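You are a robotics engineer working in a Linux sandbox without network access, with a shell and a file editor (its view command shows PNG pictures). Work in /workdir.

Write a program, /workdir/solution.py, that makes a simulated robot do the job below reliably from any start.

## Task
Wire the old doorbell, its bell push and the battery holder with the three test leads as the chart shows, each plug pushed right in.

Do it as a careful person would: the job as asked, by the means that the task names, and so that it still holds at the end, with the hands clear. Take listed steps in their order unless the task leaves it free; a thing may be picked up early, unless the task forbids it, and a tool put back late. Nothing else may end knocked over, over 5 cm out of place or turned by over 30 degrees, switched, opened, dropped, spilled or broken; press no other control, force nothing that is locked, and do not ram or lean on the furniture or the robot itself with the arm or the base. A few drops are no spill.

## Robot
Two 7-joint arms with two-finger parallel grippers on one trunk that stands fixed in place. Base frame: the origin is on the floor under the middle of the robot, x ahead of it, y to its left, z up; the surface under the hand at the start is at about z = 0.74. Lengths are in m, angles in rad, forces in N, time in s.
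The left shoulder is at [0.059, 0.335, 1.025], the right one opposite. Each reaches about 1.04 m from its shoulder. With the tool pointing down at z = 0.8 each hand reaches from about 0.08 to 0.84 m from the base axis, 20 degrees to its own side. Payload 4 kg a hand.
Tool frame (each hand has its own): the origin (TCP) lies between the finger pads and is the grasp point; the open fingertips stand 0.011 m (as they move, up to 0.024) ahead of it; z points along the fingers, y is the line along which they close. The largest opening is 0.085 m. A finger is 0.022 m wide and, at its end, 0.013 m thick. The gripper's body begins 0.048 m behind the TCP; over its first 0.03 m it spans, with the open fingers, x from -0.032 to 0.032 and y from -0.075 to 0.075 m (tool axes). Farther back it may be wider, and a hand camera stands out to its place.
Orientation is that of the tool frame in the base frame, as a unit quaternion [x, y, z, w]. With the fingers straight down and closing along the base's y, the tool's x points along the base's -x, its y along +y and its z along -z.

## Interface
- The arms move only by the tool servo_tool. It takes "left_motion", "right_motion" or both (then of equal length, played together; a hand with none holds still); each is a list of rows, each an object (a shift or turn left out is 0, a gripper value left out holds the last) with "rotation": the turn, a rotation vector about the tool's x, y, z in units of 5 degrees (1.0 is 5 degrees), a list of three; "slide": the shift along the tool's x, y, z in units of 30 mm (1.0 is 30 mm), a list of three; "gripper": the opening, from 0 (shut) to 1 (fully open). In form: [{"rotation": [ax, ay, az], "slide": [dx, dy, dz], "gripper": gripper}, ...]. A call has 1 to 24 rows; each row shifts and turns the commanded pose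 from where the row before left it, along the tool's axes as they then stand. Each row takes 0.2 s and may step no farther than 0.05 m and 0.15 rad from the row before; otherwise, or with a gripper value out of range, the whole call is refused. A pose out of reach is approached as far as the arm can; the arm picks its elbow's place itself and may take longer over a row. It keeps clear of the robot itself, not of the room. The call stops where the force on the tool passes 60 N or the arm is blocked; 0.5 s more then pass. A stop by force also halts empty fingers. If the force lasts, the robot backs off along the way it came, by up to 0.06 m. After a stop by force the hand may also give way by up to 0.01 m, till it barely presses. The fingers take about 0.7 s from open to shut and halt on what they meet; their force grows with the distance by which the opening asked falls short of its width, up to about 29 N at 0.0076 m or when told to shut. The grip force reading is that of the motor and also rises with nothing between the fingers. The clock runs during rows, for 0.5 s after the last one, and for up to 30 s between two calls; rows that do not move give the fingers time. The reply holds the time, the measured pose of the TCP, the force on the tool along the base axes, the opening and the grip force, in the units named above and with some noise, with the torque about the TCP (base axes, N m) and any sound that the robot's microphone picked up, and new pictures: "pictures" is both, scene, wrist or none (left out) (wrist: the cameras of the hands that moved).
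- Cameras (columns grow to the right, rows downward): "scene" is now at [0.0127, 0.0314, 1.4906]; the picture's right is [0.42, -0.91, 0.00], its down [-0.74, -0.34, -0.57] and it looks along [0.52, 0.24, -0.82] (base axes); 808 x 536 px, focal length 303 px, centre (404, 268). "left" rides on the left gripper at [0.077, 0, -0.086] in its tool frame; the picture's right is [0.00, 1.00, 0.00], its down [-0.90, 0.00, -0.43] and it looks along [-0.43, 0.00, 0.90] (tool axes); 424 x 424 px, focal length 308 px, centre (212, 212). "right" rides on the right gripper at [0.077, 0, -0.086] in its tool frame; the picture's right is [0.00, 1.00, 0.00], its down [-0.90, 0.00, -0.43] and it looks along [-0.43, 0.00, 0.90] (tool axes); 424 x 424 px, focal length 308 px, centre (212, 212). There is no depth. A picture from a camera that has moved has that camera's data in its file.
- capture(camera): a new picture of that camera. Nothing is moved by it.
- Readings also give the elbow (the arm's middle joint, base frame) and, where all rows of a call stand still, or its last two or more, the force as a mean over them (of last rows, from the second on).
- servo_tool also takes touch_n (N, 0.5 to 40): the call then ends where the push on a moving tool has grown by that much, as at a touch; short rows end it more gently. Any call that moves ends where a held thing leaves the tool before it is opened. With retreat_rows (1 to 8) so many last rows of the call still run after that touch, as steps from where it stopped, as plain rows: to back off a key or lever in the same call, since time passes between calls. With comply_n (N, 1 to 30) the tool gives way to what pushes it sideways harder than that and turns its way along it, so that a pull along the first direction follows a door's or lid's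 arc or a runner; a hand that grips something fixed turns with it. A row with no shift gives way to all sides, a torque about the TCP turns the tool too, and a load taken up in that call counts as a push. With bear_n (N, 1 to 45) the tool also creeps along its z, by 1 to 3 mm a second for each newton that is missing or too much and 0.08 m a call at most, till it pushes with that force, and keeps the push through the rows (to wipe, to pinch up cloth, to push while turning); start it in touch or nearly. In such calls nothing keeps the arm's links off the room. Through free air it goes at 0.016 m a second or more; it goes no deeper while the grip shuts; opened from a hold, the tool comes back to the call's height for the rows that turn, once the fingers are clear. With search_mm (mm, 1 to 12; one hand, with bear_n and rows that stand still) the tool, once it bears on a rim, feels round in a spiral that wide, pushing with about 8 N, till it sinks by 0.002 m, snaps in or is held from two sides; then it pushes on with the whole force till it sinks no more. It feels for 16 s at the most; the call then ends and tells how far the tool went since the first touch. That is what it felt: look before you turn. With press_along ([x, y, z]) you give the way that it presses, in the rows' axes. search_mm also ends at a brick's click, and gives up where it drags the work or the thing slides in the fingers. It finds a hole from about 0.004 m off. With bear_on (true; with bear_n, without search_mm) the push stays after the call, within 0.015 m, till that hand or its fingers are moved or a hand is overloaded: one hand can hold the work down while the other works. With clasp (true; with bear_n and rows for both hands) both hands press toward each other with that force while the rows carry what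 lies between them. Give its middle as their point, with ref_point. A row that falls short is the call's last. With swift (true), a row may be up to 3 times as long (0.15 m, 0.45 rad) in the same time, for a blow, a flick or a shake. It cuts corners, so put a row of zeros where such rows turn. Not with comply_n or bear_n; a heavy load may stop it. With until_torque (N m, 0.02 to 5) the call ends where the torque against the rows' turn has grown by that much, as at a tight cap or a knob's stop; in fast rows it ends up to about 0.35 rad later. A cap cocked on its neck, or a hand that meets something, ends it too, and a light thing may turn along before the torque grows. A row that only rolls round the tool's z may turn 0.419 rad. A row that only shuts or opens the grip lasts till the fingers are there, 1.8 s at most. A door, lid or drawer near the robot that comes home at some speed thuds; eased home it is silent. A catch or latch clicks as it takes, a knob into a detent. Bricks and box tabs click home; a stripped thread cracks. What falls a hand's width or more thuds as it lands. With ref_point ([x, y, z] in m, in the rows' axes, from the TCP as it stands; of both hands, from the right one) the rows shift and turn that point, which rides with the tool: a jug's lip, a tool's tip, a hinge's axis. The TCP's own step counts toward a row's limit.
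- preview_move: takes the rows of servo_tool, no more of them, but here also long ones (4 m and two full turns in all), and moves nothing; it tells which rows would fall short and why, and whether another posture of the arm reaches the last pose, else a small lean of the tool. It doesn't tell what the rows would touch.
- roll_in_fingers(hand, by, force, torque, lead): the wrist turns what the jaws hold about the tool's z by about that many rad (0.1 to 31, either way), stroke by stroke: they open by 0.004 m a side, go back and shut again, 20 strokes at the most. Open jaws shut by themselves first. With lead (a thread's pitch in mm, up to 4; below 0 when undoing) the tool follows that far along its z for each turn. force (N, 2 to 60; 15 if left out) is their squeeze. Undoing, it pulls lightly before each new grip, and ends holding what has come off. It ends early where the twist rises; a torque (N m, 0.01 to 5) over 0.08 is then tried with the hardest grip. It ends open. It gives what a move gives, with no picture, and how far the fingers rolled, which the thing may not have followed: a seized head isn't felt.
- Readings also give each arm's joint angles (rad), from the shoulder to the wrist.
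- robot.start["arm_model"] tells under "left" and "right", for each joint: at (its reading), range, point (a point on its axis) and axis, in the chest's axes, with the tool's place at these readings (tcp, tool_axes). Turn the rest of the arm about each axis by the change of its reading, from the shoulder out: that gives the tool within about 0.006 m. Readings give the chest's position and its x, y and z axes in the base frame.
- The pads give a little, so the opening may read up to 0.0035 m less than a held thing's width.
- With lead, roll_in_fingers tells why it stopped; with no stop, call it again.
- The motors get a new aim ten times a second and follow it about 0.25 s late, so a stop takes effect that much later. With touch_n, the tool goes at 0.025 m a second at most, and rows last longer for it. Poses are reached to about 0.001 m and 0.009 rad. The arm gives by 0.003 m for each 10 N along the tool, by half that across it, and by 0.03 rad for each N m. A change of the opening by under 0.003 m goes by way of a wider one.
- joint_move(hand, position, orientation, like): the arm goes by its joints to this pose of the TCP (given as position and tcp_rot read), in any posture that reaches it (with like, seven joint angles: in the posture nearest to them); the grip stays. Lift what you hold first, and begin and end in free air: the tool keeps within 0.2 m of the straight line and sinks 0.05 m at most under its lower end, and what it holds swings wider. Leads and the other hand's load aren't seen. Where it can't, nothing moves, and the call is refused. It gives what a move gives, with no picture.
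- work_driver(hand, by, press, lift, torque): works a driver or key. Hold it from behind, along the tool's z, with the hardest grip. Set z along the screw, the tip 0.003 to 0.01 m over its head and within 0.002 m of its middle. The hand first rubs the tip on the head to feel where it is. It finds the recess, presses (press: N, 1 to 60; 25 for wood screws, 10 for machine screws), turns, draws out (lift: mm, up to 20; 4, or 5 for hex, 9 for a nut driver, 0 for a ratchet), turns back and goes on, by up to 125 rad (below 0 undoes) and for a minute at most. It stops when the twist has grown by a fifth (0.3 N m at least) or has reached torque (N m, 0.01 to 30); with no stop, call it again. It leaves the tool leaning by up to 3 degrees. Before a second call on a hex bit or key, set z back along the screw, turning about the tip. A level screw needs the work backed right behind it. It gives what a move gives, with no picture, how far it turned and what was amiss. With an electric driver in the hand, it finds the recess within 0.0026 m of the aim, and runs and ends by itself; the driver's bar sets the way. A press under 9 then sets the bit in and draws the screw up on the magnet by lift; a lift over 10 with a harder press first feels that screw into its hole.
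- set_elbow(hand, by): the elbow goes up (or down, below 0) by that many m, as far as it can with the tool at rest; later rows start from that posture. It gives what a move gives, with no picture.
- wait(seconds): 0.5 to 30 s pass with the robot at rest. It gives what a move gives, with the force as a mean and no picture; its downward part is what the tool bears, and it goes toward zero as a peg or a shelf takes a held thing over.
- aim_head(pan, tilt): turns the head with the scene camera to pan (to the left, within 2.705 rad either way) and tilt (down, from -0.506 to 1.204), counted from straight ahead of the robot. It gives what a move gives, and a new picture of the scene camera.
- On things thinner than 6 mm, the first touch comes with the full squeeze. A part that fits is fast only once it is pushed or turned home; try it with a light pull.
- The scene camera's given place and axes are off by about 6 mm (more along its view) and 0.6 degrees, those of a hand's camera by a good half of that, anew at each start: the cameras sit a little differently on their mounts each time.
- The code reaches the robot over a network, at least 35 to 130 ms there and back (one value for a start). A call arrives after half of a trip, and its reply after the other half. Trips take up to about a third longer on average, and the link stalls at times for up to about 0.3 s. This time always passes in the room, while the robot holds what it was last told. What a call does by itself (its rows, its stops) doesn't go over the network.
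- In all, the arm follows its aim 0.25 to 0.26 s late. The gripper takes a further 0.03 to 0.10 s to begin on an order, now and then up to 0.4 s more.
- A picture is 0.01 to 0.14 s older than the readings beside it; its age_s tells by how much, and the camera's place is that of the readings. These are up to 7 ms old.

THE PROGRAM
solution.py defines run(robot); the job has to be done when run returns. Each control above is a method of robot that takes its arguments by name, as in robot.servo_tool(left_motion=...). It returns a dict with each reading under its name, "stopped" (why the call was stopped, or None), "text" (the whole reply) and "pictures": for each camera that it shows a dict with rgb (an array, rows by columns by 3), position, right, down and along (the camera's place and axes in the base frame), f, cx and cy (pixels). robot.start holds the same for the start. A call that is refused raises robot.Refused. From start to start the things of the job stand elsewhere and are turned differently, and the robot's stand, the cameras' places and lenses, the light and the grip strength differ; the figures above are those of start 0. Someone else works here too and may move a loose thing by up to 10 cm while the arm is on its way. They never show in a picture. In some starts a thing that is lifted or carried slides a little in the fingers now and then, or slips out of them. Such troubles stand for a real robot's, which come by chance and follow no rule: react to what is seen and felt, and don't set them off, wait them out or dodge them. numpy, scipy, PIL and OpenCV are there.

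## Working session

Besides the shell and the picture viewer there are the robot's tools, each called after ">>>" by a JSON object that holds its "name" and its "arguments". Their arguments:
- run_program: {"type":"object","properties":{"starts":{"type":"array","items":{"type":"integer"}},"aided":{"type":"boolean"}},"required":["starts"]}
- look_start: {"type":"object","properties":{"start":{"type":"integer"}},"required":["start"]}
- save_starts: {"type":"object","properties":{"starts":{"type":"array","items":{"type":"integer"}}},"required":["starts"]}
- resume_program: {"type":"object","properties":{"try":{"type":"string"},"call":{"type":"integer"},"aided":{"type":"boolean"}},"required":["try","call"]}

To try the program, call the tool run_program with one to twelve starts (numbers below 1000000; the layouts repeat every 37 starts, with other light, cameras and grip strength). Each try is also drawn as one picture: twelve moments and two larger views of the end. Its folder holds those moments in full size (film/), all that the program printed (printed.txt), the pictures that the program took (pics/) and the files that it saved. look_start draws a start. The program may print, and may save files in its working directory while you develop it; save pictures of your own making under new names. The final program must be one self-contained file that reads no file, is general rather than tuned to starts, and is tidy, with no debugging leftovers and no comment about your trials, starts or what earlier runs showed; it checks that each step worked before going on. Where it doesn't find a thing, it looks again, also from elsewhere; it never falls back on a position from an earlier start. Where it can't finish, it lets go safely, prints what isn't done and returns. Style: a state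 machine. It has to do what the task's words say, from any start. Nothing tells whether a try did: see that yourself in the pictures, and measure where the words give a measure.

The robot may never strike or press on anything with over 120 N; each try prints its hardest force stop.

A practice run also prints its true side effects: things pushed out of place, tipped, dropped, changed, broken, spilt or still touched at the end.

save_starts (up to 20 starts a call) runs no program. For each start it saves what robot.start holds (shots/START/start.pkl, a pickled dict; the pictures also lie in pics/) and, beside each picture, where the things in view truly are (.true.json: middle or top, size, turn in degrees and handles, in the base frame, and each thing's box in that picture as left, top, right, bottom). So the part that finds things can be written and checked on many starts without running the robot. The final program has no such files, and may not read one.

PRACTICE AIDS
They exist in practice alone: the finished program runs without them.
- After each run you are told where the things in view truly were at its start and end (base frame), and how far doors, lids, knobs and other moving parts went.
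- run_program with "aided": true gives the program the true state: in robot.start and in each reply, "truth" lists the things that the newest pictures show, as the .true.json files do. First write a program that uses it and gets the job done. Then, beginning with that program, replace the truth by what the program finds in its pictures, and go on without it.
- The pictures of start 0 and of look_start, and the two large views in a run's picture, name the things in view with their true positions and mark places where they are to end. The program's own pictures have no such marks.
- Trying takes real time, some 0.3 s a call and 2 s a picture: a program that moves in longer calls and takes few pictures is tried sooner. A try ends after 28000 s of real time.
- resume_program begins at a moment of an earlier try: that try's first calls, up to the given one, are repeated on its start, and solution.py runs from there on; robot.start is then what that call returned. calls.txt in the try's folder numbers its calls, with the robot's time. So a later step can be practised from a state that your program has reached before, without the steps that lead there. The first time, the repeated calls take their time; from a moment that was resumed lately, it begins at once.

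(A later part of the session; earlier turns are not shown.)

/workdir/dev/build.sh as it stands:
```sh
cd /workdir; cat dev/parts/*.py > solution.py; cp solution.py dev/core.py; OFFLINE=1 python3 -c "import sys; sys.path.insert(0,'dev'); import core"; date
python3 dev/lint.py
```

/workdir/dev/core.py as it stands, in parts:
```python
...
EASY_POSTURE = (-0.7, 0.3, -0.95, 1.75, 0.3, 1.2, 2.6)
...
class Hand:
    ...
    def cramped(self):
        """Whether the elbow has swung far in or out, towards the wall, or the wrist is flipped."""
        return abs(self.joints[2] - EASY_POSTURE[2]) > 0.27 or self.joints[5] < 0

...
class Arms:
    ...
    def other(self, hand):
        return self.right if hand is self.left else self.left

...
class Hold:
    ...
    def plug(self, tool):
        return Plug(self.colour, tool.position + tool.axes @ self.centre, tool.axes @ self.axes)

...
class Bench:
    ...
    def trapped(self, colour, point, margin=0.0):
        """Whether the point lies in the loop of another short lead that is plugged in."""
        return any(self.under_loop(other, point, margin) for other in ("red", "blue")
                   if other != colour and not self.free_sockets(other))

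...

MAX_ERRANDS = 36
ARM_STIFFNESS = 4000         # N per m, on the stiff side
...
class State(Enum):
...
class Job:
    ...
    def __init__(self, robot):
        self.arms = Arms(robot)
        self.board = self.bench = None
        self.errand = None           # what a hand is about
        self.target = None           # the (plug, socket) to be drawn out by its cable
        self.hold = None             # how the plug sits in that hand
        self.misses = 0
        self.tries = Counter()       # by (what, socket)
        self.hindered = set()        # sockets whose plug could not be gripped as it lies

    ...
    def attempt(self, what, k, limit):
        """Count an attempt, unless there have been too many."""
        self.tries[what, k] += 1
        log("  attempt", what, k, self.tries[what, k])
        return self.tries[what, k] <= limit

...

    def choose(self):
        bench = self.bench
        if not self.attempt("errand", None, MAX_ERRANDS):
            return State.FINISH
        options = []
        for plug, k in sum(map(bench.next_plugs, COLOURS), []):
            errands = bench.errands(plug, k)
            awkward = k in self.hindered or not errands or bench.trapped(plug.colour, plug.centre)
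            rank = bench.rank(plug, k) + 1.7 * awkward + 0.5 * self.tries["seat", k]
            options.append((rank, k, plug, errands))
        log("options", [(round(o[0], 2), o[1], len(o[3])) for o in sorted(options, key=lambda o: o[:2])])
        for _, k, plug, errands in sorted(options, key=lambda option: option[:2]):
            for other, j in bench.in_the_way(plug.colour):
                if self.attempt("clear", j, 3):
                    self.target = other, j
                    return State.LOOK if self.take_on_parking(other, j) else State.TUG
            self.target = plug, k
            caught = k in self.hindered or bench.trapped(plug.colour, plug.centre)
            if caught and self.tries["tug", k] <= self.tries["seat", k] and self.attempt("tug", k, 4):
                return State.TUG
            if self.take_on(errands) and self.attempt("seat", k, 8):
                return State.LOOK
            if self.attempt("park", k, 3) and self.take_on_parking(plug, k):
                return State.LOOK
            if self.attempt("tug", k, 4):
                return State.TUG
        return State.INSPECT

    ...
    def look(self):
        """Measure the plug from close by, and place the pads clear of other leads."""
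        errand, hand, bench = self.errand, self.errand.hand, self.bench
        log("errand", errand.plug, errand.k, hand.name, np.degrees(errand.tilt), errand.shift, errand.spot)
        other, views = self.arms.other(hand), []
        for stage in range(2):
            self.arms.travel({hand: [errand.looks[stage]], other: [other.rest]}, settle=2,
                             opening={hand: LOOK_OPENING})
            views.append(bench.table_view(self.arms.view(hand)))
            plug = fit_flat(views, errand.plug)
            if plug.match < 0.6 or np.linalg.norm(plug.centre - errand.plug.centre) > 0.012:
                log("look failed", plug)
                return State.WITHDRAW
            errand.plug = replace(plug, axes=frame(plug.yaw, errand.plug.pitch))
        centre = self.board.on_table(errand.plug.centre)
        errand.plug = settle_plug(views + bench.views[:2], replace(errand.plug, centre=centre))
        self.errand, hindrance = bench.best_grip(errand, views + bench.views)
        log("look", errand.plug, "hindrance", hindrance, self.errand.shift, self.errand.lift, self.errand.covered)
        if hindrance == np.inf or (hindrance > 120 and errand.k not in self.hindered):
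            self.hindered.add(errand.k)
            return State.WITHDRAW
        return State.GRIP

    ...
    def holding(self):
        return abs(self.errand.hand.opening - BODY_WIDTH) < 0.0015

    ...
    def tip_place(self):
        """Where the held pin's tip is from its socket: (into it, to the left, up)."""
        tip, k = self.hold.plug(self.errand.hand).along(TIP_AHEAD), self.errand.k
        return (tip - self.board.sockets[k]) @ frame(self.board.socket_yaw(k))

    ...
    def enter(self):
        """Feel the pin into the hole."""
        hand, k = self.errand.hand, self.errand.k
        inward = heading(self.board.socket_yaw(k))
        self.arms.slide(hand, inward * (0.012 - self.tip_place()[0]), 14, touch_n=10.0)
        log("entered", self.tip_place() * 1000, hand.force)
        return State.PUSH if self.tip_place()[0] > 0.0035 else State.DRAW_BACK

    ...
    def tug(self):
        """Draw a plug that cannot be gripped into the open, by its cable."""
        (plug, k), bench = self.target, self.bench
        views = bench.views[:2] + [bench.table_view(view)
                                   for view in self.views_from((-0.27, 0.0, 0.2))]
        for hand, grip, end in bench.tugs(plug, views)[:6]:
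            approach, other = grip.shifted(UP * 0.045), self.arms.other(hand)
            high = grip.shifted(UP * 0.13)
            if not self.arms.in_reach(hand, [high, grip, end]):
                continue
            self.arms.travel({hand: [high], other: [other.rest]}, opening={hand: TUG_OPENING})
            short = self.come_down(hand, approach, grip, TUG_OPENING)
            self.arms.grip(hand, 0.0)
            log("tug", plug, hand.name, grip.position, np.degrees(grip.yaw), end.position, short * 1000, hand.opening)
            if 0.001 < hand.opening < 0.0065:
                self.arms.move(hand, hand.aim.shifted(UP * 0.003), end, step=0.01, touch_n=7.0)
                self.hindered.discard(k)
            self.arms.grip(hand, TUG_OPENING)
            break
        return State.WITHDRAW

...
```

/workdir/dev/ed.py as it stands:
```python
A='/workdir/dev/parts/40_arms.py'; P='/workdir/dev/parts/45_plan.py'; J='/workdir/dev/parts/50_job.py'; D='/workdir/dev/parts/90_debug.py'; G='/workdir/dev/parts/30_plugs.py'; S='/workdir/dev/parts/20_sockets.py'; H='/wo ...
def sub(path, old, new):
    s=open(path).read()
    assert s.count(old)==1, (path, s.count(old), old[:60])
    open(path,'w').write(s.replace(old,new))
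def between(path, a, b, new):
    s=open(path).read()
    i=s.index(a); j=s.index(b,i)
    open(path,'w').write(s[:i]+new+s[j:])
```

>>> {"name": "run_program", "arguments": {"starts": [10,15,23,24,28,31,32,33,34,35,8,56]}}

```text
start 10: the program ran to its end; ended at 321 s after 185 calls; force stops 0; side effects: none; picture: runs/017_start10/film.png
truly, at the start (base frame, m): red test lead middle [0.507, 0.022, 0.743]; red test plug middle [0.604, 0.084, 0.747], turned -93.0 degrees; red test plug middle [0.597, -0.035, 0.747], turned -93.0 degrees; blue test lead middle [0.437, 0.18, 0.745]; blue test plug middle [0.544, 0.207, 0.747], turned -108.0 degrees; blue test plug middle [0.506, 0.094, 0.747], turned -109.0 degrees; yellow test lead middle [0.462, 0.126, 0.742]; yellow test plug middle [0.572, 0.38, 0.747], turned -84.0 degrees; yellow test plug middle [0.609, -0.104, 0.747], turned -86.0 degrees
truly, at the end (base frame, m): red test lead middle [0.571, 0.158, 0.765]; red test plug middle [0.662, 0.233, 0.776], turned -90.0 degrees; red test plug middle [0.662, 0.097, 0.776], turned -90.0 degrees; blue test lead middle [0.572, -0.025, 0.766]; blue test plug middle [0.662, 0.043, 0.776], turned -90.0 degrees; blue test plug middle [0.662, -0.093, 0.776], turned -90.0 degrees; yellow test lead middle [0.513, 0.084, 0.751]; yellow test plug middle [0.662, 0.287, 0.776], turned -90.0 degrees; yellow test plug middle [0.662, -0.147, 0.776], turned -90.0 degrees
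All six plugs are in.

start 15: the program ran to its end; ended at 340 s after 199 calls; force stops 0; side effects: none; picture: runs/017_start15/film.png
truly, at the start (base frame, m): red test lead middle [0.56, -0.125, 0.743]; red test plug middle [0.633, -0.042, 0.747], turned -74.0 degrees; red test plug middle [0.666, -0.158, 0.747], turned -74.0 degrees; blue test lead middle [0.518, 0.123, 0.744]; blue test plug middle [0.626, 0.152, 0.747], turned -106.0 degrees; blue test plug middle [0.587, 0.039, 0.747], turned -107.0 degrees; yellow test lead middle [0.503, 0.025, 0.743]; yellow test plug middle [0.686, 0.235, 0.747], turned -101.0 degrees; yellow test plug middle [0.59, -0.241, 0.747], turned -102.0 degrees
truly, at the end (base frame, m): red test lead middle [0.621, 0.115, 0.765]; red test plug middle [0.712, 0.183, 0.776], turned -90.0 degrees; red test plug middle [0.712, 0.047, 0.776], turned -90.0 degrees; blue test lead middle [0.624, -0.075, 0.758]; blue test plug middle [0.712, -0.007, 0.776], turned -90.0 degrees; blue test plug middle [0.712, -0.143, 0.776], turned -90.0 degrees; yellow test lead middle [0.589, 0.028, 0.751]; yellow test plug middle [0.713, 0.237, 0.776], turned -90.0 degrees; yellow test plug middle [0.712, -0.197, 0.776], turned -90.0 degrees
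All six plugs are in.

start 23: the program ran to its end; ended at 347 s after 198 calls; force stops 0; side effects: none; picture: runs/017_start23/film.png
truly, at the start (base frame, m): red test lead middle [0.533, -0.142, 0.743]; red test plug middle [0.644, -0.136, 0.747], turned -120.0 degrees; red test plug middle [0.584, -0.24, 0.747], turned -120.0 degrees; blue test lead middle [0.582, 0.039, 0.743]; blue test plug middle [0.691, 0.051, 0.747], turned -117.0 degrees; blue test plug middle [0.637, -0.056, 0.747], turned -117.0 degrees; yellow test lead middle [0.483, -0.091, 0.742]; yellow test plug middle [0.631, 0.143, 0.747], turned -93.0 degrees; yellow test plug middle [0.602, -0.341, 0.747], turned -93.0 degrees
truly, at the end (base frame, m): red test lead middle [0.621, 0.015, 0.765]; red test plug middle [0.712, 0.083, 0.776], turned -90.0 degrees; red test plug middle [0.712, -0.053, 0.776], turned -90.0 degrees; blue test lead middle [0.622, -0.175, 0.765]; blue test plug middle [0.712, -0.107, 0.776], turned -90.0 degrees; blue test plug middle [0.712, -0.243, 0.776], turned -90.0 degrees; yellow test lead middle [0.558, -0.086, 0.751]; yellow test plug middle [0.712, 0.137, 0.776], turned -90.0 degrees; yellow test plug middle [0.712, -0.297, 0.776], turned -90.0 degrees
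All six plugs are in.

start 24: the program ran to its end; ended at 335 s after 184 calls; force stops 0; side effects: none; picture: runs/017_start24/film.png
truly, at the start (base frame, m): red test lead middle [0.477, -0.062, 0.744]; red test plug middle [0.558, 0.015, 0.747], turned -79.0 degrees; red test plug middle [0.58, -0.105, 0.747], turned -80.0 degrees; blue test lead middle [0.531, 0.186, 0.743]; blue test plug middle [0.632, 0.231, 0.747], turned -99.0 degrees; blue test plug middle [0.613, 0.112, 0.747], turned -99.0 degrees; yellow test lead middle [0.519, 0.067, 0.742]; yellow test plug middle [0.626, 0.323, 0.747], turned -84.0 degrees; yellow test plug middle [0.677, -0.16, 0.747], turned -84.0 degrees
truly, at the end (base frame, m): red test lead middle [0.621, 0.115, 0.764]; red test plug middle [0.712, 0.183, 0.776], turned -90.0 degrees; red test plug middle [0.712, 0.047, 0.776], turned -90.0 degrees; blue test lead middle [0.622, -0.075, 0.764]; blue test plug middle [0.712, -0.007, 0.776], turned -90.0 degrees; blue test plug middle [0.712, -0.143, 0.776], turned -90.0 degrees; yellow test lead middle [0.56, 0.032, 0.751]; yellow test plug middle [0.712, 0.237, 0.776], turned -90.0 degrees; yellow test plug middle [0.712, -0.197, 0.776], turned -90.0 degrees
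All six plugs are in.

start 28: the program ran to its end; ended at 411 s after 219 calls; force stops 0; side effects: none; picture: runs/017_start28/film.png
truly, at the start (base frame, m): red test lead middle [0.454, 0.042, 0.745]; red test plug middle [0.553, 0.065, 0.747], turned -113.0 degrees; red test plug middle [0.531, -0.045, 0.747], turned -112.0 degrees; blue test lead middle [0.445, 0.042, 0.743]; blue test plug middle [0.522, 0.122, 0.747], turned -76.0 degrees; blue test plug middle [0.549, 0.004, 0.747], turned -77.0 degrees; yellow test lead middle [0.587, 0.048, 0.744]; yellow test plug middle [0.73, 0.263, 0.747], turned -104.0 degrees; yellow test plug middle [0.616, -0.209, 0.747], turned -103.0 degrees
truly, at the end (base frame, m): red test lead middle [0.571, 0.065, 0.764]; red test plug middle [0.662, 0.133, 0.776], turned -90.0 degrees; red test plug middle [0.662, -0.003, 0.776], turned -90.0 degrees; blue test lead middle [0.572, -0.125, 0.765]; blue test plug middle [0.662, -0.057, 0.776], turned -90.0 degrees; blue test plug middle [0.662, -0.193, 0.776], turned -90.0 degrees; yellow test lead middle [0.559, -0.013, 0.75]; yellow test plug middle [0.662, 0.187, 0.776], turned -90.0 degrees; yellow test plug middle [0.662, -0.247, 0.776], turned -90.0 degrees
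All six plugs are in.

start 31: the program ran to its end; ended at 429 s after 228 calls; force stops 0; side effects: none; picture: runs/017_start31/film.png
truly, at the start (base frame, m): red test lead middle [0.504, 0.164, 0.743]; red test plug middle [0.614, 0.175, 0.747], turned -117.0 degrees; red test plug middle [0.56, 0.068, 0.747], turned -117.0 degrees; blue test lead middle [0.44, 0.226, 0.744]; blue test plug middle [0.548, 0.256, 0.747], turned -106.0 degrees; blue test plug middle [0.512, 0.148, 0.747], turned -102.0 degrees; yellow test lead middle [0.469, 0.098, 0.743]; yellow test plug middle [0.596, 0.341, 0.747], turned -89.0 degrees; yellow test plug middle [0.61, -0.144, 0.747], turned -88.0 degrees
truly, at the end (base frame, m): red test lead middle [0.571, 0.215, 0.764]; red test plug middle [0.662, 0.283, 0.776], turned -90.0 degrees; red test plug middle [0.662, 0.147, 0.776], turned -90.0 degrees; blue test lead middle [0.571, 0.028, 0.764]; blue test plug middle [0.662, 0.093, 0.776], turned -90.0 degrees; blue test plug middle [0.662, -0.043, 0.776], turned -90.0 degrees; yellow test lead middle [0.51, 0.118, 0.75]; yellow test plug middle [0.662, 0.337, 0.776], turned -90.0 degrees; yellow test plug middle [0.662, -0.097, 0.776], turned -90.0 degrees
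All six plugs are in.

start 32: the program ran to its end; ended at 389 s after 222 calls; force stops 0; side effects: none; picture: runs/017_start32/film.png
truly, at the start (base frame, m): red test lead middle [0.327, 0.009, 0.744]; red test plug middle [0.426, 0.061, 0.747], turned -94.0 degrees; red test plug middle [0.415, -0.056, 0.747], turned -95.0 degrees; blue test lead middle [0.402, 0.127, 0.743]; blue test plug middle [0.466, 0.211, 0.747], turned -66.0 degrees; blue test plug middle [0.514, 0.101, 0.747], turned -66.0 degrees; yellow test lead middle [0.339, 0.035, 0.743]; yellow test plug middle [0.489, 0.269, 0.747], turned -93.0 degrees; yellow test plug middle [0.46, -0.215, 0.747], turned -94.0 degrees; wiring chart middle [0.81, 0.092, 0.873], turned -101.0 degrees
truly, at the end (base frame, m): red test lead middle [0.472, 0.166, 0.76]; red test plug middle [0.563, 0.233, 0.776], turned -90.0 degrees; red test plug middle [0.562, 0.097, 0.776], turned -90.0 degrees; blue test lead middle [0.472, -0.017, 0.765]; blue test plug middle [0.562, 0.043, 0.776], turned -90.0 degrees; blue test plug middle [0.562, -0.093, 0.776], turned -90.0 degrees; yellow test lead middle [0.438, 0.045, 0.752]; yellow test plug middle [0.562, 0.287, 0.776], turned -90.0 degrees; yellow test plug middle [0.562, -0.147, 0.776], turned -90.0 degrees
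All six plugs are in.

start 33: the program ran to its end; ended at 335 s after 183 calls; force stops 0; side effects: none; picture: runs/017_start33/film.png
truly, at the start (base frame, m): red test lead middle [0.462, 0.047, 0.743]; red test plug middle [0.571, 0.066, 0.747], turned -113.0 degrees; red test plug middle [0.524, -0.044, 0.747], turned -113.0 degrees; blue test lead middle [0.398, 0.208, 0.743]; blue test plug middle [0.508, 0.219, 0.747], turned -117.0 degrees; blue test plug middle [0.453, 0.112, 0.747], turned -117.0 degrees; yellow test lead middle [0.367, 0.127, 0.742]; yellow test plug middle [0.454, 0.389, 0.747], turned -79.0 degrees; yellow test plug middle [0.543, -0.087, 0.747], turned -79.0 degrees
truly, at the end (base frame, m): red test lead middle [0.522, 0.214, 0.761]; red test plug middle [0.613, 0.283, 0.776], turned -90.0 degrees; red test plug middle [0.613, 0.147, 0.776], turned -90.0 degrees; blue test lead middle [0.522, 0.024, 0.765]; blue test plug middle [0.613, 0.093, 0.776], turned -90.0 degrees; blue test plug middle [0.612, -0.043, 0.776], turned -90.0 degrees; yellow test lead middle [0.459, 0.112, 0.751]; yellow test plug middle [0.613, 0.337, 0.776], turned -90.0 degrees; yellow test plug middle [0.612, -0.097, 0.776], turned -90.0 degrees; brown reel insulator middle [0.52, -0.67, 0.754], turned -90.0 degrees
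All six plugs are in.

start 34: the program ran to its end; ended at 310 s after 178 calls; force stops 0; side effects: none; picture: runs/017_start34/film.png
truly, at the start (base frame, m): red test lead middle [0.534, 0.058, 0.743]; red test plug middle [0.637, 0.098, 0.747], turned -101.0 degrees; red test plug middle [0.614, -0.019, 0.747], turned -101.0 degrees; blue test lead middle [0.508, 0.155, 0.744]; blue test plug middle [0.618, 0.168, 0.747], turned -116.0 degrees; blue test plug middle [0.564, 0.06, 0.747], turned -117.0 degrees; yellow test lead middle [0.423, 0.128, 0.742]; yellow test plug middle [0.574, 0.36, 0.747], turned -94.0 degrees; yellow test plug middle [0.538, -0.124, 0.747], turned -94.0 degrees
truly, at the end (base frame, m): red test lead middle [0.571, 0.115, 0.765]; red test plug middle [0.663, 0.183, 0.776], turned -90.0 degrees; red test plug middle [0.663, 0.047, 0.776], turned -90.0 degrees; blue test lead middle [0.572, -0.075, 0.765]; blue test plug middle [0.662, -0.007, 0.776], turned -90.0 degrees; blue test plug middle [0.662, -0.143, 0.776], turned -90.0 degrees; yellow test lead middle [0.509, 0.028, 0.751]; yellow test plug middle [0.663, 0.237, 0.776], turned -90.0 degrees; yellow test plug middle [0.662, -0.197, 0.776], turned -90.0 degrees
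All six plugs are in.

start 35: the program ran to its end; ended at 329 s after 177 calls; force stops 0; side effects: none; picture: runs/017_start35/film.png
truly, at the start (base frame, m): red test lead middle [0.443, 0.016, 0.743]; red test plug middle [0.55, 0.045, 0.747], turned -107.0 degrees; red test plug middle [0.514, -0.069, 0.747], turned -107.0 degrees; blue test lead middle [0.383, 0.122, 0.746]; blue test plug middle [0.497, 0.137, 0.747], turned -112.0 degrees; blue test plug middle [0.437, 0.031, 0.748], turned -113.0 degrees; yellow test lead middle [0.415, -0.045, 0.742]; yellow test plug middle [0.484, 0.219, 0.747], turned -78.0 degrees; yellow test plug middle [0.604, -0.25, 0.747], turned -77.0 degrees
truly, at the end (base frame, m): red test lead middle [0.521, 0.115, 0.765]; red test plug middle [0.612, 0.183, 0.776], turned -90.0 degrees; red test plug middle [0.612, 0.047, 0.776], turned -90.0 degrees; blue test lead middle [0.522, -0.075, 0.765]; blue test plug middle [0.612, -0.007, 0.776], turned -90.0 degrees; blue test plug middle [0.612, -0.143, 0.776], turned -90.0 degrees; yellow test lead middle [0.457, 0.02, 0.751]; yellow test plug middle [0.612, 0.237, 0.776], turned -90.0 degrees; yellow test plug middle [0.612, -0.197, 0.776], turned -90.0 degrees
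All six plugs are in.

start 8: the program ran to its end; ended at 403 s after 225 calls; force stops 0; side effects: none; picture: runs/017_start8/film.png
truly, at the start (base frame, m): red test lead middle [0.39, 0.027, 0.743]; red test plug middle [0.497, 0.047, 0.747], turned -113.0 degrees; red test plug middle [0.455, -0.065, 0.747], turned -115.0 degrees; blue test lead middle [0.333, 0.125, 0.745]; blue test plug middle [0.397, 0.216, 0.747], turned -67.0 degrees; blue test plug middle [0.441, 0.104, 0.747], turned -68.0 degrees; yellow test lead middle [0.374, 0.091, 0.743]; yellow test plug middle [0.496, 0.34, 0.747], turned -87.0 degrees; yellow test plug middle [0.521, -0.144, 0.747], turned -89.0 degrees; wiring chart middle [0.818, 0.158, 0.873], turned -97.0 degrees
truly, at the end (base frame, m): red test lead middle [0.472, 0.165, 0.765]; red test plug middle [0.563, 0.233, 0.776], turned -90.0 degrees; red test plug middle [0.563, 0.097, 0.776], turned -90.0 degrees; blue test lead middle [0.472, -0.025, 0.764]; blue test plug middle [0.562, 0.043, 0.776], turned -90.0 degrees; blue test plug middle [0.562, -0.093, 0.776], turned -90.0 degrees; yellow test lead middle [0.415, 0.084, 0.751]; yellow test plug middle [0.563, 0.287, 0.776], turned -90.0 degrees; yellow test plug middle [0.562, -0.147, 0.776], turned -90.0 degrees
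All six plugs are in.

start 56: the program ran to its end; ended at 387 s after 219 calls; force stops 0; side effects: none; picture: runs/017_start56/film.png
truly, at the start (base frame, m): red test lead middle [0.497, -0.141, 0.743]; red test plug middle [0.601, -0.107, 0.747], turned -105.0 degrees; red test plug middle [0.574, -0.221, 0.747], turned -104.0 degrees; blue test lead middle [0.584, -0.032, 0.743]; blue test plug middle [0.653, 0.058, 0.747], turned -71.0 degrees; blue test plug middle [0.693, -0.055, 0.747], turned -71.0 degrees; yellow test lead middle [0.498, -0.231, 0.742]; yellow test plug middle [0.578, 0.036, 0.747], turned -74.0 degrees; yellow test plug middle [0.684, -0.438, 0.747], turned -77.0 degrees
truly, at the end (base frame, m): red test lead middle [0.626, 0.024, 0.762]; red test plug middle [0.712, 0.083, 0.776], turned -90.0 degrees; red test plug middle [0.712, -0.053, 0.776], turned -90.0 degrees; blue test lead middle [0.619, -0.177, 0.763]; blue test plug middle [0.712, -0.107, 0.776], turned -90.0 degrees; blue test plug middle [0.712, -0.243, 0.776], turned -90.0 degrees; yellow test lead middle [0.558, -0.082, 0.75]; yellow test plug middle [0.713, 0.137, 0.776], turned -90.0 degrees; yellow test plug middle [0.712, -0.297, 0.776], turned -90.0 degrees
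All six plugs are in.
```

```bash
cd /workdir && cp solution.py dev/keep/v017.py && python3 dev/summ.py 17 | sed 's/All six plugs are in./OK/; s/real [0-9]*s //' | cut -c1-900; grep -h " limber " runs/017_*/log.txt | awk 'NR%2==1' | grep -v " p0\]" | sed 's/.*limber //' | head -40
```

```text
017_start10 L cal n20 e0.30 L | p12 yy6>0L14 | p18 yy4>5R14 | p24 ry-3>1L14 | p30 ry-58>2R14 L | p36 by-12>4R14 | p42 by53>3L14 sh2 L elbow 0.278 LOOK | sim 321s | OK
017_start15 L L cal n20 e0.30 | p12 yy-13>5R14 touch | p18 yy-10>0L14 | p24 by-17>4R14 PARK touch L | p28 ry16>1L20 | p34 ry-52>2R20 L | p40 by-30>4R14 | p46 by49>3L20 elbow 0.271 INSPECT | sim 340s | OK
017_start23 L cal n20 e0.22 | p12 yy-4>5R14 | p18 yy-4>0L14 | p24 by-28>4R14 PARK L | p28 ry-30>1R26 L | p34 ry-71>2R14 | p40 by-31>4R14 | p46 by40>3R14 elbow 0.188 LOOK | sim 347s | OK
017_start24 L cal n20 e0.26 | p12 yy7>0L14 touch | p18 yy6>5R14 | p24 by-10>4R26 | p30 by59>3L20 L | p36 ry4>1L14 touch | p42 ry-50>2L14 L elbow 0.25 LOOK | sim 335s | OK
017_start28 L cal n20 e0.12 L | p12 yy-12>0L20 | p18 yy-13>5R14 | p24 by13>4L14 PARK touch L | p28 ry-21>1L14 h29 sh-10 lift | p34 ry-72>2R14 SLID[0.2 -5.0] 0.9449 touch | p39 ry-10>2R14 h6 z0.7505p6 | p45 by11>4R14 | p51 by60>3L14 L elbow 0.194 GRIP | sim 411s | OK
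017_start31 L cal n20 e0.23 L | p12 yy1>5R14 | p18 yy2>0L14 | p24 by-15>4R14 touch MISS1.2 touch MISS1.0 NOSNAP13.8/22N NOSNAP15.7/20N | p32 by90>3L14 h375 sh2 lift L | p38 TUG <b short0.6 open5.1 touch L | p40 by83>3L14 h18 lift cov z0.7526p4 touch MISS0.1 | p47 ry-2>1L14 | p53 ry-35>2L14 elbow 0.332 RELEASE | sim 429s | OK
017_start32 L cal n20 e0.14 L | p12 yy-4>5R14 | p18 yy-2>0L14 | p24 by24>4L14 PARK L | p28 ry-8>1R14 PARK L | p32 by-7>4R14 | p38 by65>3L14 | p44 ry-20>1L14 cov | p50 ry-62>2R14 elbow 0.315 INSPECT | sim 389s | OK
017_start33 L cal n20 e0.24 L | p12 yy10>0L14 | p18 yy7>5L14 L | p24 ry-23>1L14 | p30 ry-56>2R20 L | p36 by-38>4R14 | p42 by38>3L14 elbow 0.334 INSPECT | sim 335s | OK
017_start34 L cal n20 e0.16 | p12 yy-5>0L14 | p18 yy-4>5R14 | p24 by-27>4R14 | p30 by65>3L14 | p36 ry-19>1L14 | p42 ry-20>2R14 L elbow 0.207 LOOK | sim 310s | OK
017_start35 L cal n20 e0.31 | p12 yy13>5R14 | p18 yy10>0L14 | p24 ry-18>1L14 | p30 ry-58>2R14 L | p36 by-32>4R14 | p42 by44>3L14 L elbow 0.276 LIMBER | sim 329s | OK
017_start56 L L cal n20 e0.24 | p12 yy13>5R14 | p18 yy14>0L14 h123 sh2 lift cov | p22 by19>4R14 PARK | p26 yy14>0L14 | p32 ry-33>1R14 PARK | p36 by-4>4R14 | p42 by43>3R14 | p48 ry-36>1L14 | p54 ry-55>2R14 elbow 0.165 LOOK | sim 387s | OK
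017_start8 L L cal n20 e0.33 | p12 yy4>0L14 | p18 yy1>5L14 L | p24 ry-23>1R14 PARK L | p28 by47>4L14 sh2 L | p34 by90>3L14 | p40 ry5>1L14 SLID[1.1 -5.0] 0.9242 touch | p45 ry-13>1L14 | p51 ry-33>2R14 elbow 0.305 LOOK | sim 403s | OK
right [0.3 0.8 -0.6 1.1 0.7 1.0 2.5] [0.6 0.1 1.0]
right [0.6 1.0 -0.6 0.6 0.7 1.5 2.3] [0.6 0.1 1.0]
left [0.3 0.8 -0.4 1.1 0.5 1.2 2.4] [0.6 0.0 1.0]
right [0.5 0.7 -0.6 1.2 0.7 1.3 1.7] [0.5 0.0 1.0]
right [0.4 1.0 -0.6 0.7 0.8 1.3 2.3] [0.7 0.0 1.0]
right [0.3 0.6 -0.7 1.4 0.7 1.2 1.7] [0.5 -0.0 1.0]
right [0.6 0.9 -0.4 0.8 0.7 1.2 2.2] [0.7 0.1 1.0]
left [0.3 0.9 -0.7 0.9 0.8 1.3 2.2] [0.7 -0.0 1.0]
left [0.2 0.9 -0.7 0.8 0.7 1.3 2.4] [0.7 0.0 1.0]
right [1.0 0.7 0.9 1.4 2.4 -0.9 0.4] [0.7 -0.0 1.0]
left [0.3 0.6 -0.7 1.5 0.6 1.1 1.7] [0.5 0.0 1.0]
left [0.4 1.0 -0.7 0.7 0.7 1.4 2.3] [0.6 -0.1 1.0]
left [1.0 0.4 1.4 1.8 2.8 -1.3 0.2] [0.4 0.3 1.0]
left [0.2 0.6 -0.4 1.4 0.4 1.4 0.9] [0.5 0.2 1.0]
left [0.2 0.5 -0.5 1.5 0.2 1.2 0.7] [0.5 0.1 1.0]
right [0.4 0.6 -0.6 1.4 0.7 0.9 2.3] [0.6 0.1 1.0]
left [0.3 0.5 -0.7 1.5 0.6 1.2 1.6] [0.5 0.0 1.0]
right [0.6 0.7 -0.7 1.4 0.7 1.3 1.6] [0.4 0.1 1.0]
left [1.0 0.4 1.5 1.8 2.7 -1.3 0.3] [0.4 0.3 1.0]
left [0.5 0.9 -0.7 0.8 0.7 1.4 2.1] [0.6 -0.1 1.0]
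right [0.6 1.0 -0.7 0.8 0.9 1.4 2.0] [0.6 0.2 1.0]
right [0.4 0.9 -0.7 0.8 0.7 1.4 2.2] [0.6 0.0 1.0]
right [0.4 0.8 -0.7 1.0 0.7 1.3 2.1] [0.6 0.0 1.0]
left [0.4 0.7 -0.4 1.1 0.5 1.2 2.3] [0.6 -0.0 1.0]
left [0.6 0.9 -0.7 0.8 0.7 1.4 2.0] [0.5 -0.1 1.0]
right [0.6 0.8 -0.7 1.1 0.7 1.4 1.5] [0.5 0.1 1.0]
left [0.6 0.8 -0.5 1.0 0.6 1.3 2.1] [0.5 -0.1 1.0]
```

```bash
cd /workdir/dev && python3 - <<'E'
from ed import *
sub(A,'return abs(self.joints[2] - EASY_POSTURE[2]) > 0.27 or self.joints[5] < 0','return not -1.22 < self.joints[2] < -0.3 or self.joints[5] < 0')
sub(J,'''        self.hindered = set()        # sockets whose plug could not be gripped as it lies''','''        self.hindered = []           # plugs that could not be gripped as they lay''')
sub(J,'''    def choose(self):''','''    def is_hindered(self, plug):
        return any(np.linalg.norm(plug.centre - other.centre) < 0.012 for other in self.hindered)

    def is_caught(self, plug):
        return self.is_hindered(plug) or self.bench.trapped(plug.colour, plug.centre)

    def choose(self):''')
sub(J,'awkward = k in self.hindered or not errands or bench.trapped(plug.colour, plug.centre)','awkward = self.is_caught(plug) or not errands')
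sub(J,'''            caught = k in self.hindered or bench.trapped(plug.colour, plug.centre)
            if caught and self.tries["tug", k] <= self.tries["seat", k] and self.attempt("tug", k, 4):
''','''            tug_first = self.is_caught(plug) and self.tries["tug", k] <= self.tries["seat", k]
            if tug_first and self.attempt("tug", k, 5):
''')
sub(J,'''            if self.attempt("tug", k, 4):''','''            if self.attempt("tug", k, 5):''')
sub(J,'''(hindrance > 120 and errand.k not in self.hindered):
            self.hindered.add(errand.k)''','''(hindrance > 120 and not self.is_hindered(errand.plug)):
            self.hindered.append(errand.plug)''')
sub(J,'''            self.hindered.add(errand.k)''','''            self.hindered.append(errand.plug)''')
sub(J,'''                self.hindered.discard(k)
''','')
sub(J,'''        (plug, k), bench = self.target, self.bench''','''        plug, bench = self.target, self.bench''')
sub(J,'self.target = other, j','self.target = other')
sub(J,'self.target = plug, k','self.target = plug')
sub(J,'# the (plug, socket) to be drawn out by its cable','# the plug to be drawn out by its cable')
sub(J,'''        return State.PUSH if self.tip_place()[0] > 0.0035 else State.DRAW_BACK''','''        return State.PUSH if self.holding() and self.tip_place()[0] > 0.0035 else State.DRAW_BACK''')
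sub(J,'MAX_ERRANDS = 36','MAX_ERRANDS = 45')
E
sh build.sh
```

```text
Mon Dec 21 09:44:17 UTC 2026
unused: []
unused members: []
```

>>> {"name": "run_program", "arguments": {"starts": [1016,2015,3026,4013,5003,6060,70004,81234,123456,250011,500021,999001]}}

```text
start 1016: the program ran to its end; ended at 353 s after 206 calls; force stops 0; side effects: none; picture: runs/018_start1016/film.png
truly, at the start (base frame, m): red test lead middle [0.489, -0.053, 0.745]; red test plug middle [0.599, -0.062, 0.747], turned -127.0 degrees; red test plug middle [0.527, -0.158, 0.747], turned -127.0 degrees; blue test lead middle [0.492, 0.025, 0.743]; blue test plug middle [0.532, 0.128, 0.747], turned -54.0 degrees; blue test plug middle [0.602, 0.03, 0.747], turned -54.0 degrees; yellow test lead middle [0.448, 0.037, 0.742]; yellow test plug middle [0.597, 0.27, 0.747], turned -94.0 degrees; yellow test plug middle [0.566, -0.214, 0.747], turned -94.0 degrees
truly, at the end (base frame, m): red test lead middle [0.571, 0.065, 0.765]; red test plug middle [0.662, 0.133, 0.776], turned -90.0 degrees; red test plug middle [0.662, -0.003, 0.776], turned -90.0 degrees; blue test lead middle [0.576, -0.136, 0.763]; blue test plug middle [0.662, -0.057, 0.776], turned -90.0 degrees; blue test plug middle [0.662, -0.193, 0.776], turned -90.0 degrees; yellow test lead middle [0.508, -0.025, 0.751]; yellow test plug middle [0.662, 0.187, 0.776], turned -90.0 degrees; yellow test plug middle [0.662, -0.247, 0.776], turned -90.0 degrees
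All six plugs are in.

start 2015: the program ran to its end; ended at 341 s after 199 calls; force stops 0; side effects: none; picture: runs/018_start2015/film.png
truly, at the start (base frame, m): red test lead middle [0.489, -0.053, 0.745]; red test plug middle [0.599, -0.062, 0.747], turned -127.0 degrees; red test plug middle [0.527, -0.158, 0.747], turned -127.0 degrees; blue test lead middle [0.492, 0.025, 0.743]; blue test plug middle [0.532, 0.128, 0.747], turned -54.0 degrees; blue test plug middle [0.602, 0.03, 0.747], turned -54.0 degrees; yellow test lead middle [0.448, 0.037, 0.742]; yellow test plug middle [0.597, 0.27, 0.747], turned -94.0 degrees; yellow test plug middle [0.566, -0.214, 0.747], turned -94.0 degrees
truly, at the end (base frame, m): red test lead middle [0.571, 0.065, 0.765]; red test plug middle [0.663, 0.133, 0.776], turned -90.0 degrees; red test plug middle [0.662, -0.003, 0.776], turned -90.0 degrees; blue test lead middle [0.576, -0.137, 0.762]; blue test plug middle [0.662, -0.057, 0.776], turned -90.0 degrees; blue test plug middle [0.662, -0.193, 0.776], turned -90.0 degrees; yellow test lead middle [0.508, -0.025, 0.751]; yellow test plug middle [0.663, 0.187, 0.776], turned -90.0 degrees; yellow test plug middle [0.662, -0.247, 0.776], turned -90.0 degrees
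All six plugs are in.

start 3026: the program ran to its end; ended at 338 s after 192 calls; force stops 0; side effects: none; picture: runs/018_start3026/film.png
truly, at the start (base frame, m): red test lead middle [0.45, -0.013, 0.743]; red test plug middle [0.56, 0.007, 0.747], turned -112.0 degrees; red test plug middle [0.514, -0.104, 0.747], turned -112.0 degrees; blue test lead middle [0.428, 0.106, 0.744]; blue test plug middle [0.534, 0.166, 0.747], turned -89.0 degrees; blue test plug middle [0.503, 0.018, 0.752], turned -106.0 degrees; yellow test lead middle [0.423, 0.053, 0.742]; yellow test plug middle [0.574, 0.286, 0.747], turned -93.0 degrees; yellow test plug middle [0.549, -0.198, 0.747], turned -93.0 degrees; wiring chart middle [0.841, 0.109, 0.873], turned -87.0 degrees
truly, at the end (base frame, m): red test lead middle [0.521, 0.115, 0.765]; red test plug middle [0.612, 0.183, 0.776], turned -90.0 degrees; red test plug middle [0.613, 0.047, 0.776], turned -90.0 degrees; blue test lead middle [0.522, -0.075, 0.764]; blue test plug middle [0.612, -0.007, 0.776], turned -90.0 degrees; blue test plug middle [0.612, -0.143, 0.776], turned -90.0 degrees; yellow test lead middle [0.458, 0.028, 0.751]; yellow test plug middle [0.613, 0.237, 0.776], turned -90.0 degrees; yellow test plug middle [0.612, -0.197, 0.776], turned -90.0 degrees
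All six plugs are in.

start 4013: the program ran to its end; ended at 380 s after 204 calls; force stops 0; side effects: none; picture: runs/018_start4013/film.png
truly, at the start (base frame, m): red test lead middle [0.489, -0.053, 0.745]; red test plug middle [0.599, -0.062, 0.747], turned -127.0 degrees; red test plug middle [0.527, -0.158, 0.747], turned -127.0 degrees; blue test lead middle [0.492, 0.025, 0.743]; blue test plug middle [0.532, 0.128, 0.747], turned -54.0 degrees; blue test plug middle [0.602, 0.03, 0.747], turned -54.0 degrees; yellow test lead middle [0.448, 0.037, 0.742]; yellow test plug middle [0.597, 0.27, 0.747], turned -94.0 degrees; yellow test plug middle [0.566, -0.214, 0.747], turned -94.0 degrees
truly, at the end (base frame, m): red test lead middle [0.571, 0.065, 0.765]; red test plug middle [0.663, 0.133, 0.776], turned -90.0 degrees; red test plug middle [0.662, -0.003, 0.776], turned -90.0 degrees; blue test lead middle [0.576, -0.136, 0.763]; blue test plug middle [0.662, -0.057, 0.776], turned -90.0 degrees; blue test plug middle [0.662, -0.193, 0.776], turned -90.0 degrees; yellow test lead middle [0.508, -0.025, 0.751]; yellow test plug middle [0.662, 0.187, 0.776], turned -90.0 degrees; yellow test plug middle [0.662, -0.247, 0.776], turned -90.0 degrees
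All six plugs are in.

start 5003: the program ran to its end; ended at 350 s after 194 calls; force stops 0; side effects: none; picture: runs/018_start5003/film.png
truly, at the start (base frame, m): red test lead middle [0.39, 0.027, 0.743]; red test plug middle [0.497, 0.047, 0.747], turned -113.0 degrees; red test plug middle [0.455, -0.065, 0.747], turned -115.0 degrees; blue test lead middle [0.333, 0.125, 0.745]; blue test plug middle [0.397, 0.216, 0.747], turned -67.0 degrees; blue test plug middle [0.441, 0.104, 0.747], turned -68.0 degrees; yellow test lead middle [0.374, 0.091, 0.743]; yellow test plug middle [0.496, 0.34, 0.747], turned -87.0 degrees; yellow test plug middle [0.521, -0.144, 0.747], turned -89.0 degrees; wiring chart middle [0.818, 0.158, 0.873], turned -97.0 degrees
truly, at the end (base frame, m): red test lead middle [0.472, 0.165, 0.763]; red test plug middle [0.562, 0.233, 0.776], turned -90.0 degrees; red test plug middle [0.562, 0.097, 0.776], turned -90.0 degrees; blue test lead middle [0.472, -0.025, 0.765]; blue test plug middle [0.562, 0.043, 0.776], turned -90.0 degrees; blue test plug middle [0.562, -0.093, 0.776], turned -90.0 degrees; yellow test lead middle [0.412, 0.078, 0.751]; yellow test plug middle [0.563, 0.287, 0.776], turned -90.0 degrees; yellow test plug middle [0.562, -0.147, 0.776], turned -90.0 degrees
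All six plugs are in.

start 6060: the program ran to its end; ended at 422 s after 260 calls; force stops 0; side effects: none; picture: runs/018_start6060/film.png
truly, at the start (base frame, m): red test lead middle [0.45, -0.013, 0.743]; red test plug middle [0.56, 0.007, 0.747], turned -112.0 degrees; red test plug middle [0.514, -0.104, 0.747], turned -112.0 degrees; blue test lead middle [0.428, 0.106, 0.744]; blue test plug middle [0.534, 0.166, 0.747], turned -89.0 degrees; blue test plug middle [0.503, 0.018, 0.752], turned -106.0 degrees; yellow test lead middle [0.423, 0.053, 0.742]; yellow test plug middle [0.574, 0.286, 0.747], turned -93.0 degrees; yellow test plug middle [0.549, -0.198, 0.747], turned -93.0 degrees; wiring chart middle [0.841, 0.109, 0.873], turned -87.0 degrees
truly, at the end (base frame, m): red test lead middle [0.521, 0.118, 0.764]; red test plug middle [0.613, 0.183, 0.776], turned -90.0 degrees; red test plug middle [0.613, 0.047, 0.776], turned -90.0 degrees; blue test lead middle [0.522, -0.075, 0.765]; blue test plug middle [0.612, -0.007, 0.776], turned -90.0 degrees; blue test plug middle [0.612, -0.143, 0.776], turned -90.0 degrees; yellow test lead middle [0.457, 0.038, 0.751]; yellow test plug middle [0.612, 0.237, 0.776], turned -90.0 degrees; yellow test plug middle [0.612, -0.197, 0.776], turned -90.0 degrees
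All six plugs are in.

start 70004: the program ran to its end; ended at 348 s after 196 calls; force stops 0; side effects: none; picture: runs/018_start70004/film.png
truly, at the start (base frame, m): red test lead middle [0.456, -0.017, 0.744]; red test plug middle [0.504, 0.082, 0.747], turned -56.0 degrees; red test plug middle [0.566, -0.013, 0.747], turned -58.0 degrees; blue test lead middle [0.482, 0.113, 0.749]; blue test plug middle [0.522, 0.215, 0.747], turned -54.0 degrees; blue test plug middle [0.593, 0.117, 0.747], turned -54.0 degrees; yellow test lead middle [0.462, 0.172, 0.743]; yellow test plug middle [0.631, 0.395, 0.747], turned -97.0 degrees; yellow test plug middle [0.555, -0.102, 0.747], turned -103.0 degrees
truly, at the end (base frame, m): red test lead middle [0.522, 0.165, 0.761]; red test plug middle [0.612, 0.233, 0.776], turned -90.0 degrees; red test plug middle [0.612, 0.097, 0.776], turned -90.0 degrees; blue test lead middle [0.521, -0.024, 0.771]; blue test plug middle [0.612, 0.043, 0.776], turned -90.0 degrees; blue test plug middle [0.612, -0.093, 0.776], turned -90.0 degrees; yellow test lead middle [0.491, 0.054, 0.753]; yellow test plug middle [0.613, 0.287, 0.776], turned -90.0 degrees; yellow test plug middle [0.612, -0.147, 0.776], turned -90.0 degrees
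All six plugs are in.

start 81234: the program ran to its end; ended at 421 s after 220 calls; force stops 0; side effects: none; picture: runs/018_start81234/film.png
truly, at the start (base frame, m): red test lead middle [0.497, -0.141, 0.743]; red test plug middle [0.601, -0.107, 0.747], turned -105.0 degrees; red test plug middle [0.574, -0.221, 0.747], turned -104.0 degrees; blue test lead middle [0.584, -0.032, 0.743]; blue test plug middle [0.653, 0.058, 0.747], turned -71.0 degrees; blue test plug middle [0.693, -0.055, 0.747], turned -71.0 degrees; yellow test lead middle [0.498, -0.231, 0.742]; yellow test plug middle [0.578, 0.036, 0.747], turned -74.0 degrees; yellow test plug middle [0.684, -0.438, 0.747], turned -77.0 degrees
truly, at the end (base frame, m): red test lead middle [0.631, 0.03, 0.761]; red test plug middle [0.712, 0.083, 0.776], turned -90.0 degrees; red test plug middle [0.712, -0.053, 0.776], turned -90.0 degrees; blue test lead middle [0.619, -0.177, 0.764]; blue test plug middle [0.712, -0.107, 0.776], turned -90.0 degrees; blue test plug middle [0.712, -0.243, 0.776], turned -90.0 degrees; yellow test lead middle [0.559, -0.085, 0.751]; yellow test plug middle [0.713, 0.137, 0.776], turned -90.0 degrees; yellow test plug middle [0.712, -0.297, 0.776], turned -90.0 degrees
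All six plugs are in.

start 123456: the program ran to its end; ended at 350 s after 194 calls; force stops 0; side effects: none; picture: runs/018_start123456/film.png
truly, at the start (base frame, m): red test lead middle [0.477, -0.062, 0.744]; red test plug middle [0.558, 0.015, 0.747], turned -79.0 degrees; red test plug middle [0.58, -0.105, 0.747], turned -80.0 degrees; blue test lead middle [0.531, 0.186, 0.743]; blue test plug middle [0.632, 0.231, 0.747], turned -99.0 degrees; blue test plug middle [0.613, 0.112, 0.747], turned -99.0 degrees; yellow test lead middle [0.519, 0.067, 0.742]; yellow test plug middle [0.626, 0.323, 0.747], turned -84.0 degrees; yellow test plug middle [0.677, -0.16, 0.747], turned -84.0 degrees
truly, at the end (base frame, m): red test lead middle [0.621, 0.115, 0.765]; red test plug middle [0.713, 0.183, 0.776], turned -90.0 degrees; red test plug middle [0.712, 0.047, 0.776], turned -90.0 degrees; blue test lead middle [0.622, -0.075, 0.765]; blue test plug middle [0.712, -0.007, 0.776], turned -90.0 degrees; blue test plug middle [0.712, -0.143, 0.776], turned -90.0 degrees; yellow test lead middle [0.558, 0.016, 0.751]; yellow test plug middle [0.713, 0.237, 0.776], turned -90.0 degrees; yellow test plug middle [0.712, -0.197, 0.776], turned -90.0 degrees
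All six plugs are in.

start 250011: the program ran to its end; ended at 315 s after 183 calls; force stops 0; side effects: none; picture: runs/018_start250011/film.png
truly, at the start (base frame, m): red test lead middle [0.44, 0.121, 0.743]; red test plug middle [0.543, 0.162, 0.747], turned -101.0 degrees; red test plug middle [0.52, 0.044, 0.747], turned -101.0 degrees; blue test lead middle [0.315, 0.151, 0.744]; blue test plug middle [0.418, 0.192, 0.747], turned -101.0 degrees; blue test plug middle [0.394, 0.074, 0.747], turned -101.0 degrees; yellow test lead middle [0.387, 0.048, 0.742]; yellow test plug middle [0.496, 0.302, 0.747], turned -84.0 degrees; yellow test plug middle [0.545, -0.181, 0.747], turned -84.0 degrees
truly, at the end (base frame, m): red test lead middle [0.471, 0.165, 0.764]; red test plug middle [0.563, 0.233, 0.776], turned -90.0 degrees; red test plug middle [0.562, 0.097, 0.776], turned -90.0 degrees; blue test lead middle [0.472, -0.025, 0.765]; blue test plug middle [0.563, 0.043, 0.776], turned -90.0 degrees; blue test plug middle [0.562, -0.093, 0.776], turned -90.0 degrees; yellow test lead middle [0.411, 0.058, 0.75]; yellow test plug middle [0.562, 0.287, 0.776], turned -90.0 degrees; yellow test plug middle [0.562, -0.147, 0.776], turned -90.0 degrees
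All six plugs are in.

start 500021: the program ran to its end; ended at 335 s after 193 calls; force stops 0; side effects: none; picture: runs/018_start500021/film.png
truly, at the start (base frame, m): red test lead middle [0.553, -0.039, 0.743]; red test plug middle [0.627, 0.032, 0.747], turned -84.0 degrees; red test plug middle [0.663, -0.08, 0.747], turned -82.0 degrees; blue test lead middle [0.588, 0.168, 0.743]; blue test plug middle [0.682, 0.226, 0.747], turned -91.0 degrees; blue test plug middle [0.679, 0.106, 0.747], turned -91.0 degrees; yellow test lead middle [0.529, 0.111, 0.742]; yellow test plug middle [0.688, 0.343, 0.747], turned -93.0 degrees; yellow test plug middle [0.658, -0.139, 0.747], turned -97.0 degrees
truly, at the end (base frame, m): red test lead middle [0.621, 0.115, 0.764]; red test plug middle [0.713, 0.183, 0.776], turned -90.0 degrees; red test plug middle [0.712, 0.047, 0.776], turned -90.0 degrees; blue test lead middle [0.622, -0.076, 0.765]; blue test plug middle [0.712, -0.007, 0.776], turned -90.0 degrees; blue test plug middle [0.712, -0.143, 0.776], turned -90.0 degrees; yellow test lead middle [0.559, 0.028, 0.751]; yellow test plug middle [0.713, 0.237, 0.776], turned -90.0 degrees; yellow test plug middle [0.712, -0.197, 0.776], turned -90.0 degrees
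All six plugs are in.

start 999001: the program ran to its end; ended at 288 s after 168 calls; force stops 0; side effects: none; picture: runs/018_start999001/film.png
truly, at the start (base frame, m): red test lead middle [0.481, 0.006, 0.743]; red test plug middle [0.583, 0.049, 0.747], turned -101.0 degrees; red test plug middle [0.562, -0.069, 0.747], turned -100.0 degrees; blue test lead middle [0.594, 0.041, 0.743]; blue test plug middle [0.67, 0.12, 0.747], turned -77.0 degrees; blue test plug middle [0.697, 0.003, 0.747], turned -77.0 degrees; yellow test lead middle [0.467, 0.081, 0.742]; yellow test plug middle [0.619, 0.314, 0.747], turned -94.0 degrees; yellow test plug middle [0.586, -0.17, 0.747], turned -94.0 degrees
truly, at the end (base frame, m): red test lead middle [0.621, 0.165, 0.765]; red test plug middle [0.712, 0.233, 0.776], turned -90.0 degrees; red test plug middle [0.712, 0.097, 0.776], turned -90.0 degrees; blue test lead middle [0.622, -0.025, 0.765]; blue test plug middle [0.712, 0.043, 0.776], turned -90.0 degrees; blue test plug middle [0.712, -0.093, 0.776], turned -90.0 degrees; yellow test lead middle [0.56, 0.078, 0.751]; yellow test plug middle [0.713, 0.287, 0.776], turned -90.0 degrees; yellow test plug middle [0.712, -0.147, 0.776], turned -90.0 degrees
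All six plugs are in.
```

```bash
cd /workdir && cp solution.py dev/keep/v018.py && python3 dev/summ.py 18 | sed 's/All six plugs are in./OK/; s/real [0-9]*s //' | cut -c1-700
```

```text
018_start1016 cal n20 e0.21 | p12 yy-4>0L14 | p18 yy-3>5R14 | p24 by36>4L14 PARK L | p28 ry-39>1L14 | p34 ry-68>2R14 | p40 by44>4R14 sh-10 cov | p46 by66>3L14 elbow 0.238 INSPECT | sim 353s | OK
018_start123456 cal n20 e0.28 | p12 yy7>0L14 | p18 yy6>5R14 | p24 by-10>4L14 PARK | p28 ry31>1L14 | p34 ry-61>2R20 | p40 by-30>4R14 | p46 by47>3L20 elbow 0.288 LOOK | sim 350s | OK
018_start2015 L cal n20 e0.22 | p12 yy-4>0L14 | p18 yy-4>5R14 touch | p24 by36>4L14 PARK | p28 ry-40>1L14 | p34 ry-70>2R14 | p40 by43>4R14 sh-13 cov | p46 by67>3L14 touch elbow 0.215 LOOK | sim 341s | OK
018_start250011 cal n20 e0.46 L | p12 yy6>5R14 | p18 yy6>0L14 | p24 by-11>4R14 | p30 by74>3L14 h768 sh-13 lift cov | p34 ry-12>1L14 | p40 ry-30>2R14 | p46 by93>3L14 h6 sh-4 elbow 0.276 INSPECT | sim 315s | OK
018_start3026 cal n20 e0.23 | p12 yy-2>0L14 | p18 yy-4>5R14 | p24 ry-22>1R14 PARK | p28 by-20>4R14 | p34 by62>3L20 h88 sh-13 lift | p40 ry-4>1L14 | p46 ry-39>2R14 elbow 0.28 LOOK | sim 338s | OK
018_start4013 L cal n20 e0.24 L | p12 yy-4>0L14 | p18 yy-4>5R14 | p24 by36>4L14 PARK | p28 ry-39>1L14 | p34 ry-70>2R14 | p40 by43>4R14 sh-13 cov | p46 by64>3L14 elbow 0.213 LOOK | sim 380s | OK
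018_start500021 L cal n20 e0.22 | p12 yy-2>0L14 | p18 yy-5>5R14 | p24 by-2>4R32 | p30 by56>3L14 PARK sh9 z0.7486p1 touch | p34 by23>3L20 | p40 ry7>1L14 | p46 ry-31>2L14 touch elbow 0.249 LOOK | sim 335s | OK
018_start5003 cal n20 e0.22 | p12 yy3>0L14 L | p18 yy1>5L14 | p24 ry-23>1R14 PARK | p28 by45>4L14 sh2 | p34 by78>3L14 h6 sh2 touch short7 | p40 ry4>1L14 | p46 ry-47>2R14 elbow 0.334 LOOK | sim 350s | OK
018_start6060 cal n20 e0.72 | p12 yy-2>0L14 | p18 yy-4>5R14 | p24 ry-22>1R14 PARK | p28 by-19>4R14 | p34 by62>3L20 h152 sh-13 lift | p40 TUG <b short0.7 open1.9 | p42 by51>3L14 h23 sh2 lift touch | p50 TUG <r short0.8 open3.2 | p52 ry-36>1L14 h1888 sh2 lift cov touch | p58 TUG <r short0.8 open3.0 | p60 ry-33>1L14 | p66 ry-47>2R14 elbow 0.263 LOOK | sim 422s | OK
018_start70004 cal n20 e0.31 L | p12 yy-8>0L14 | p18 yy-14>5R14 | p24 by36>4L14 | p30 by59>3L14 PARK sh5 | p34 by28>3L14 | p40 ry37>1L14 | p46 ry-32>2R14 elbow 0.239 GRIP | sim 348s | OK
018_start81234 L cal n20 e0.20 | p12 yy13>5R14 | p18 yy14>0L14 h164 sh2 lift cov | p22 by19>4R14 PARK | p26 yy13>0L14 | p32 ry-32>1R14 PARK | p36 by-3>4R14 | p42 by52>3R14 | p48 ry-32>1L14 | p54 ry-60>2R14 elbow 0.168 LOOK | sim 421s | OK
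018_start999001 cal n20 e0.19 | p12 yy-3>0L14 | p18 yy-5>5R14 | p24 ry-11>1L14 sh2 lift | p30 ry-74>2R20 | p36 by13>4R20 | p42 by22>3L14 elbow 0.268 LOOK | sim 288s | OK
```

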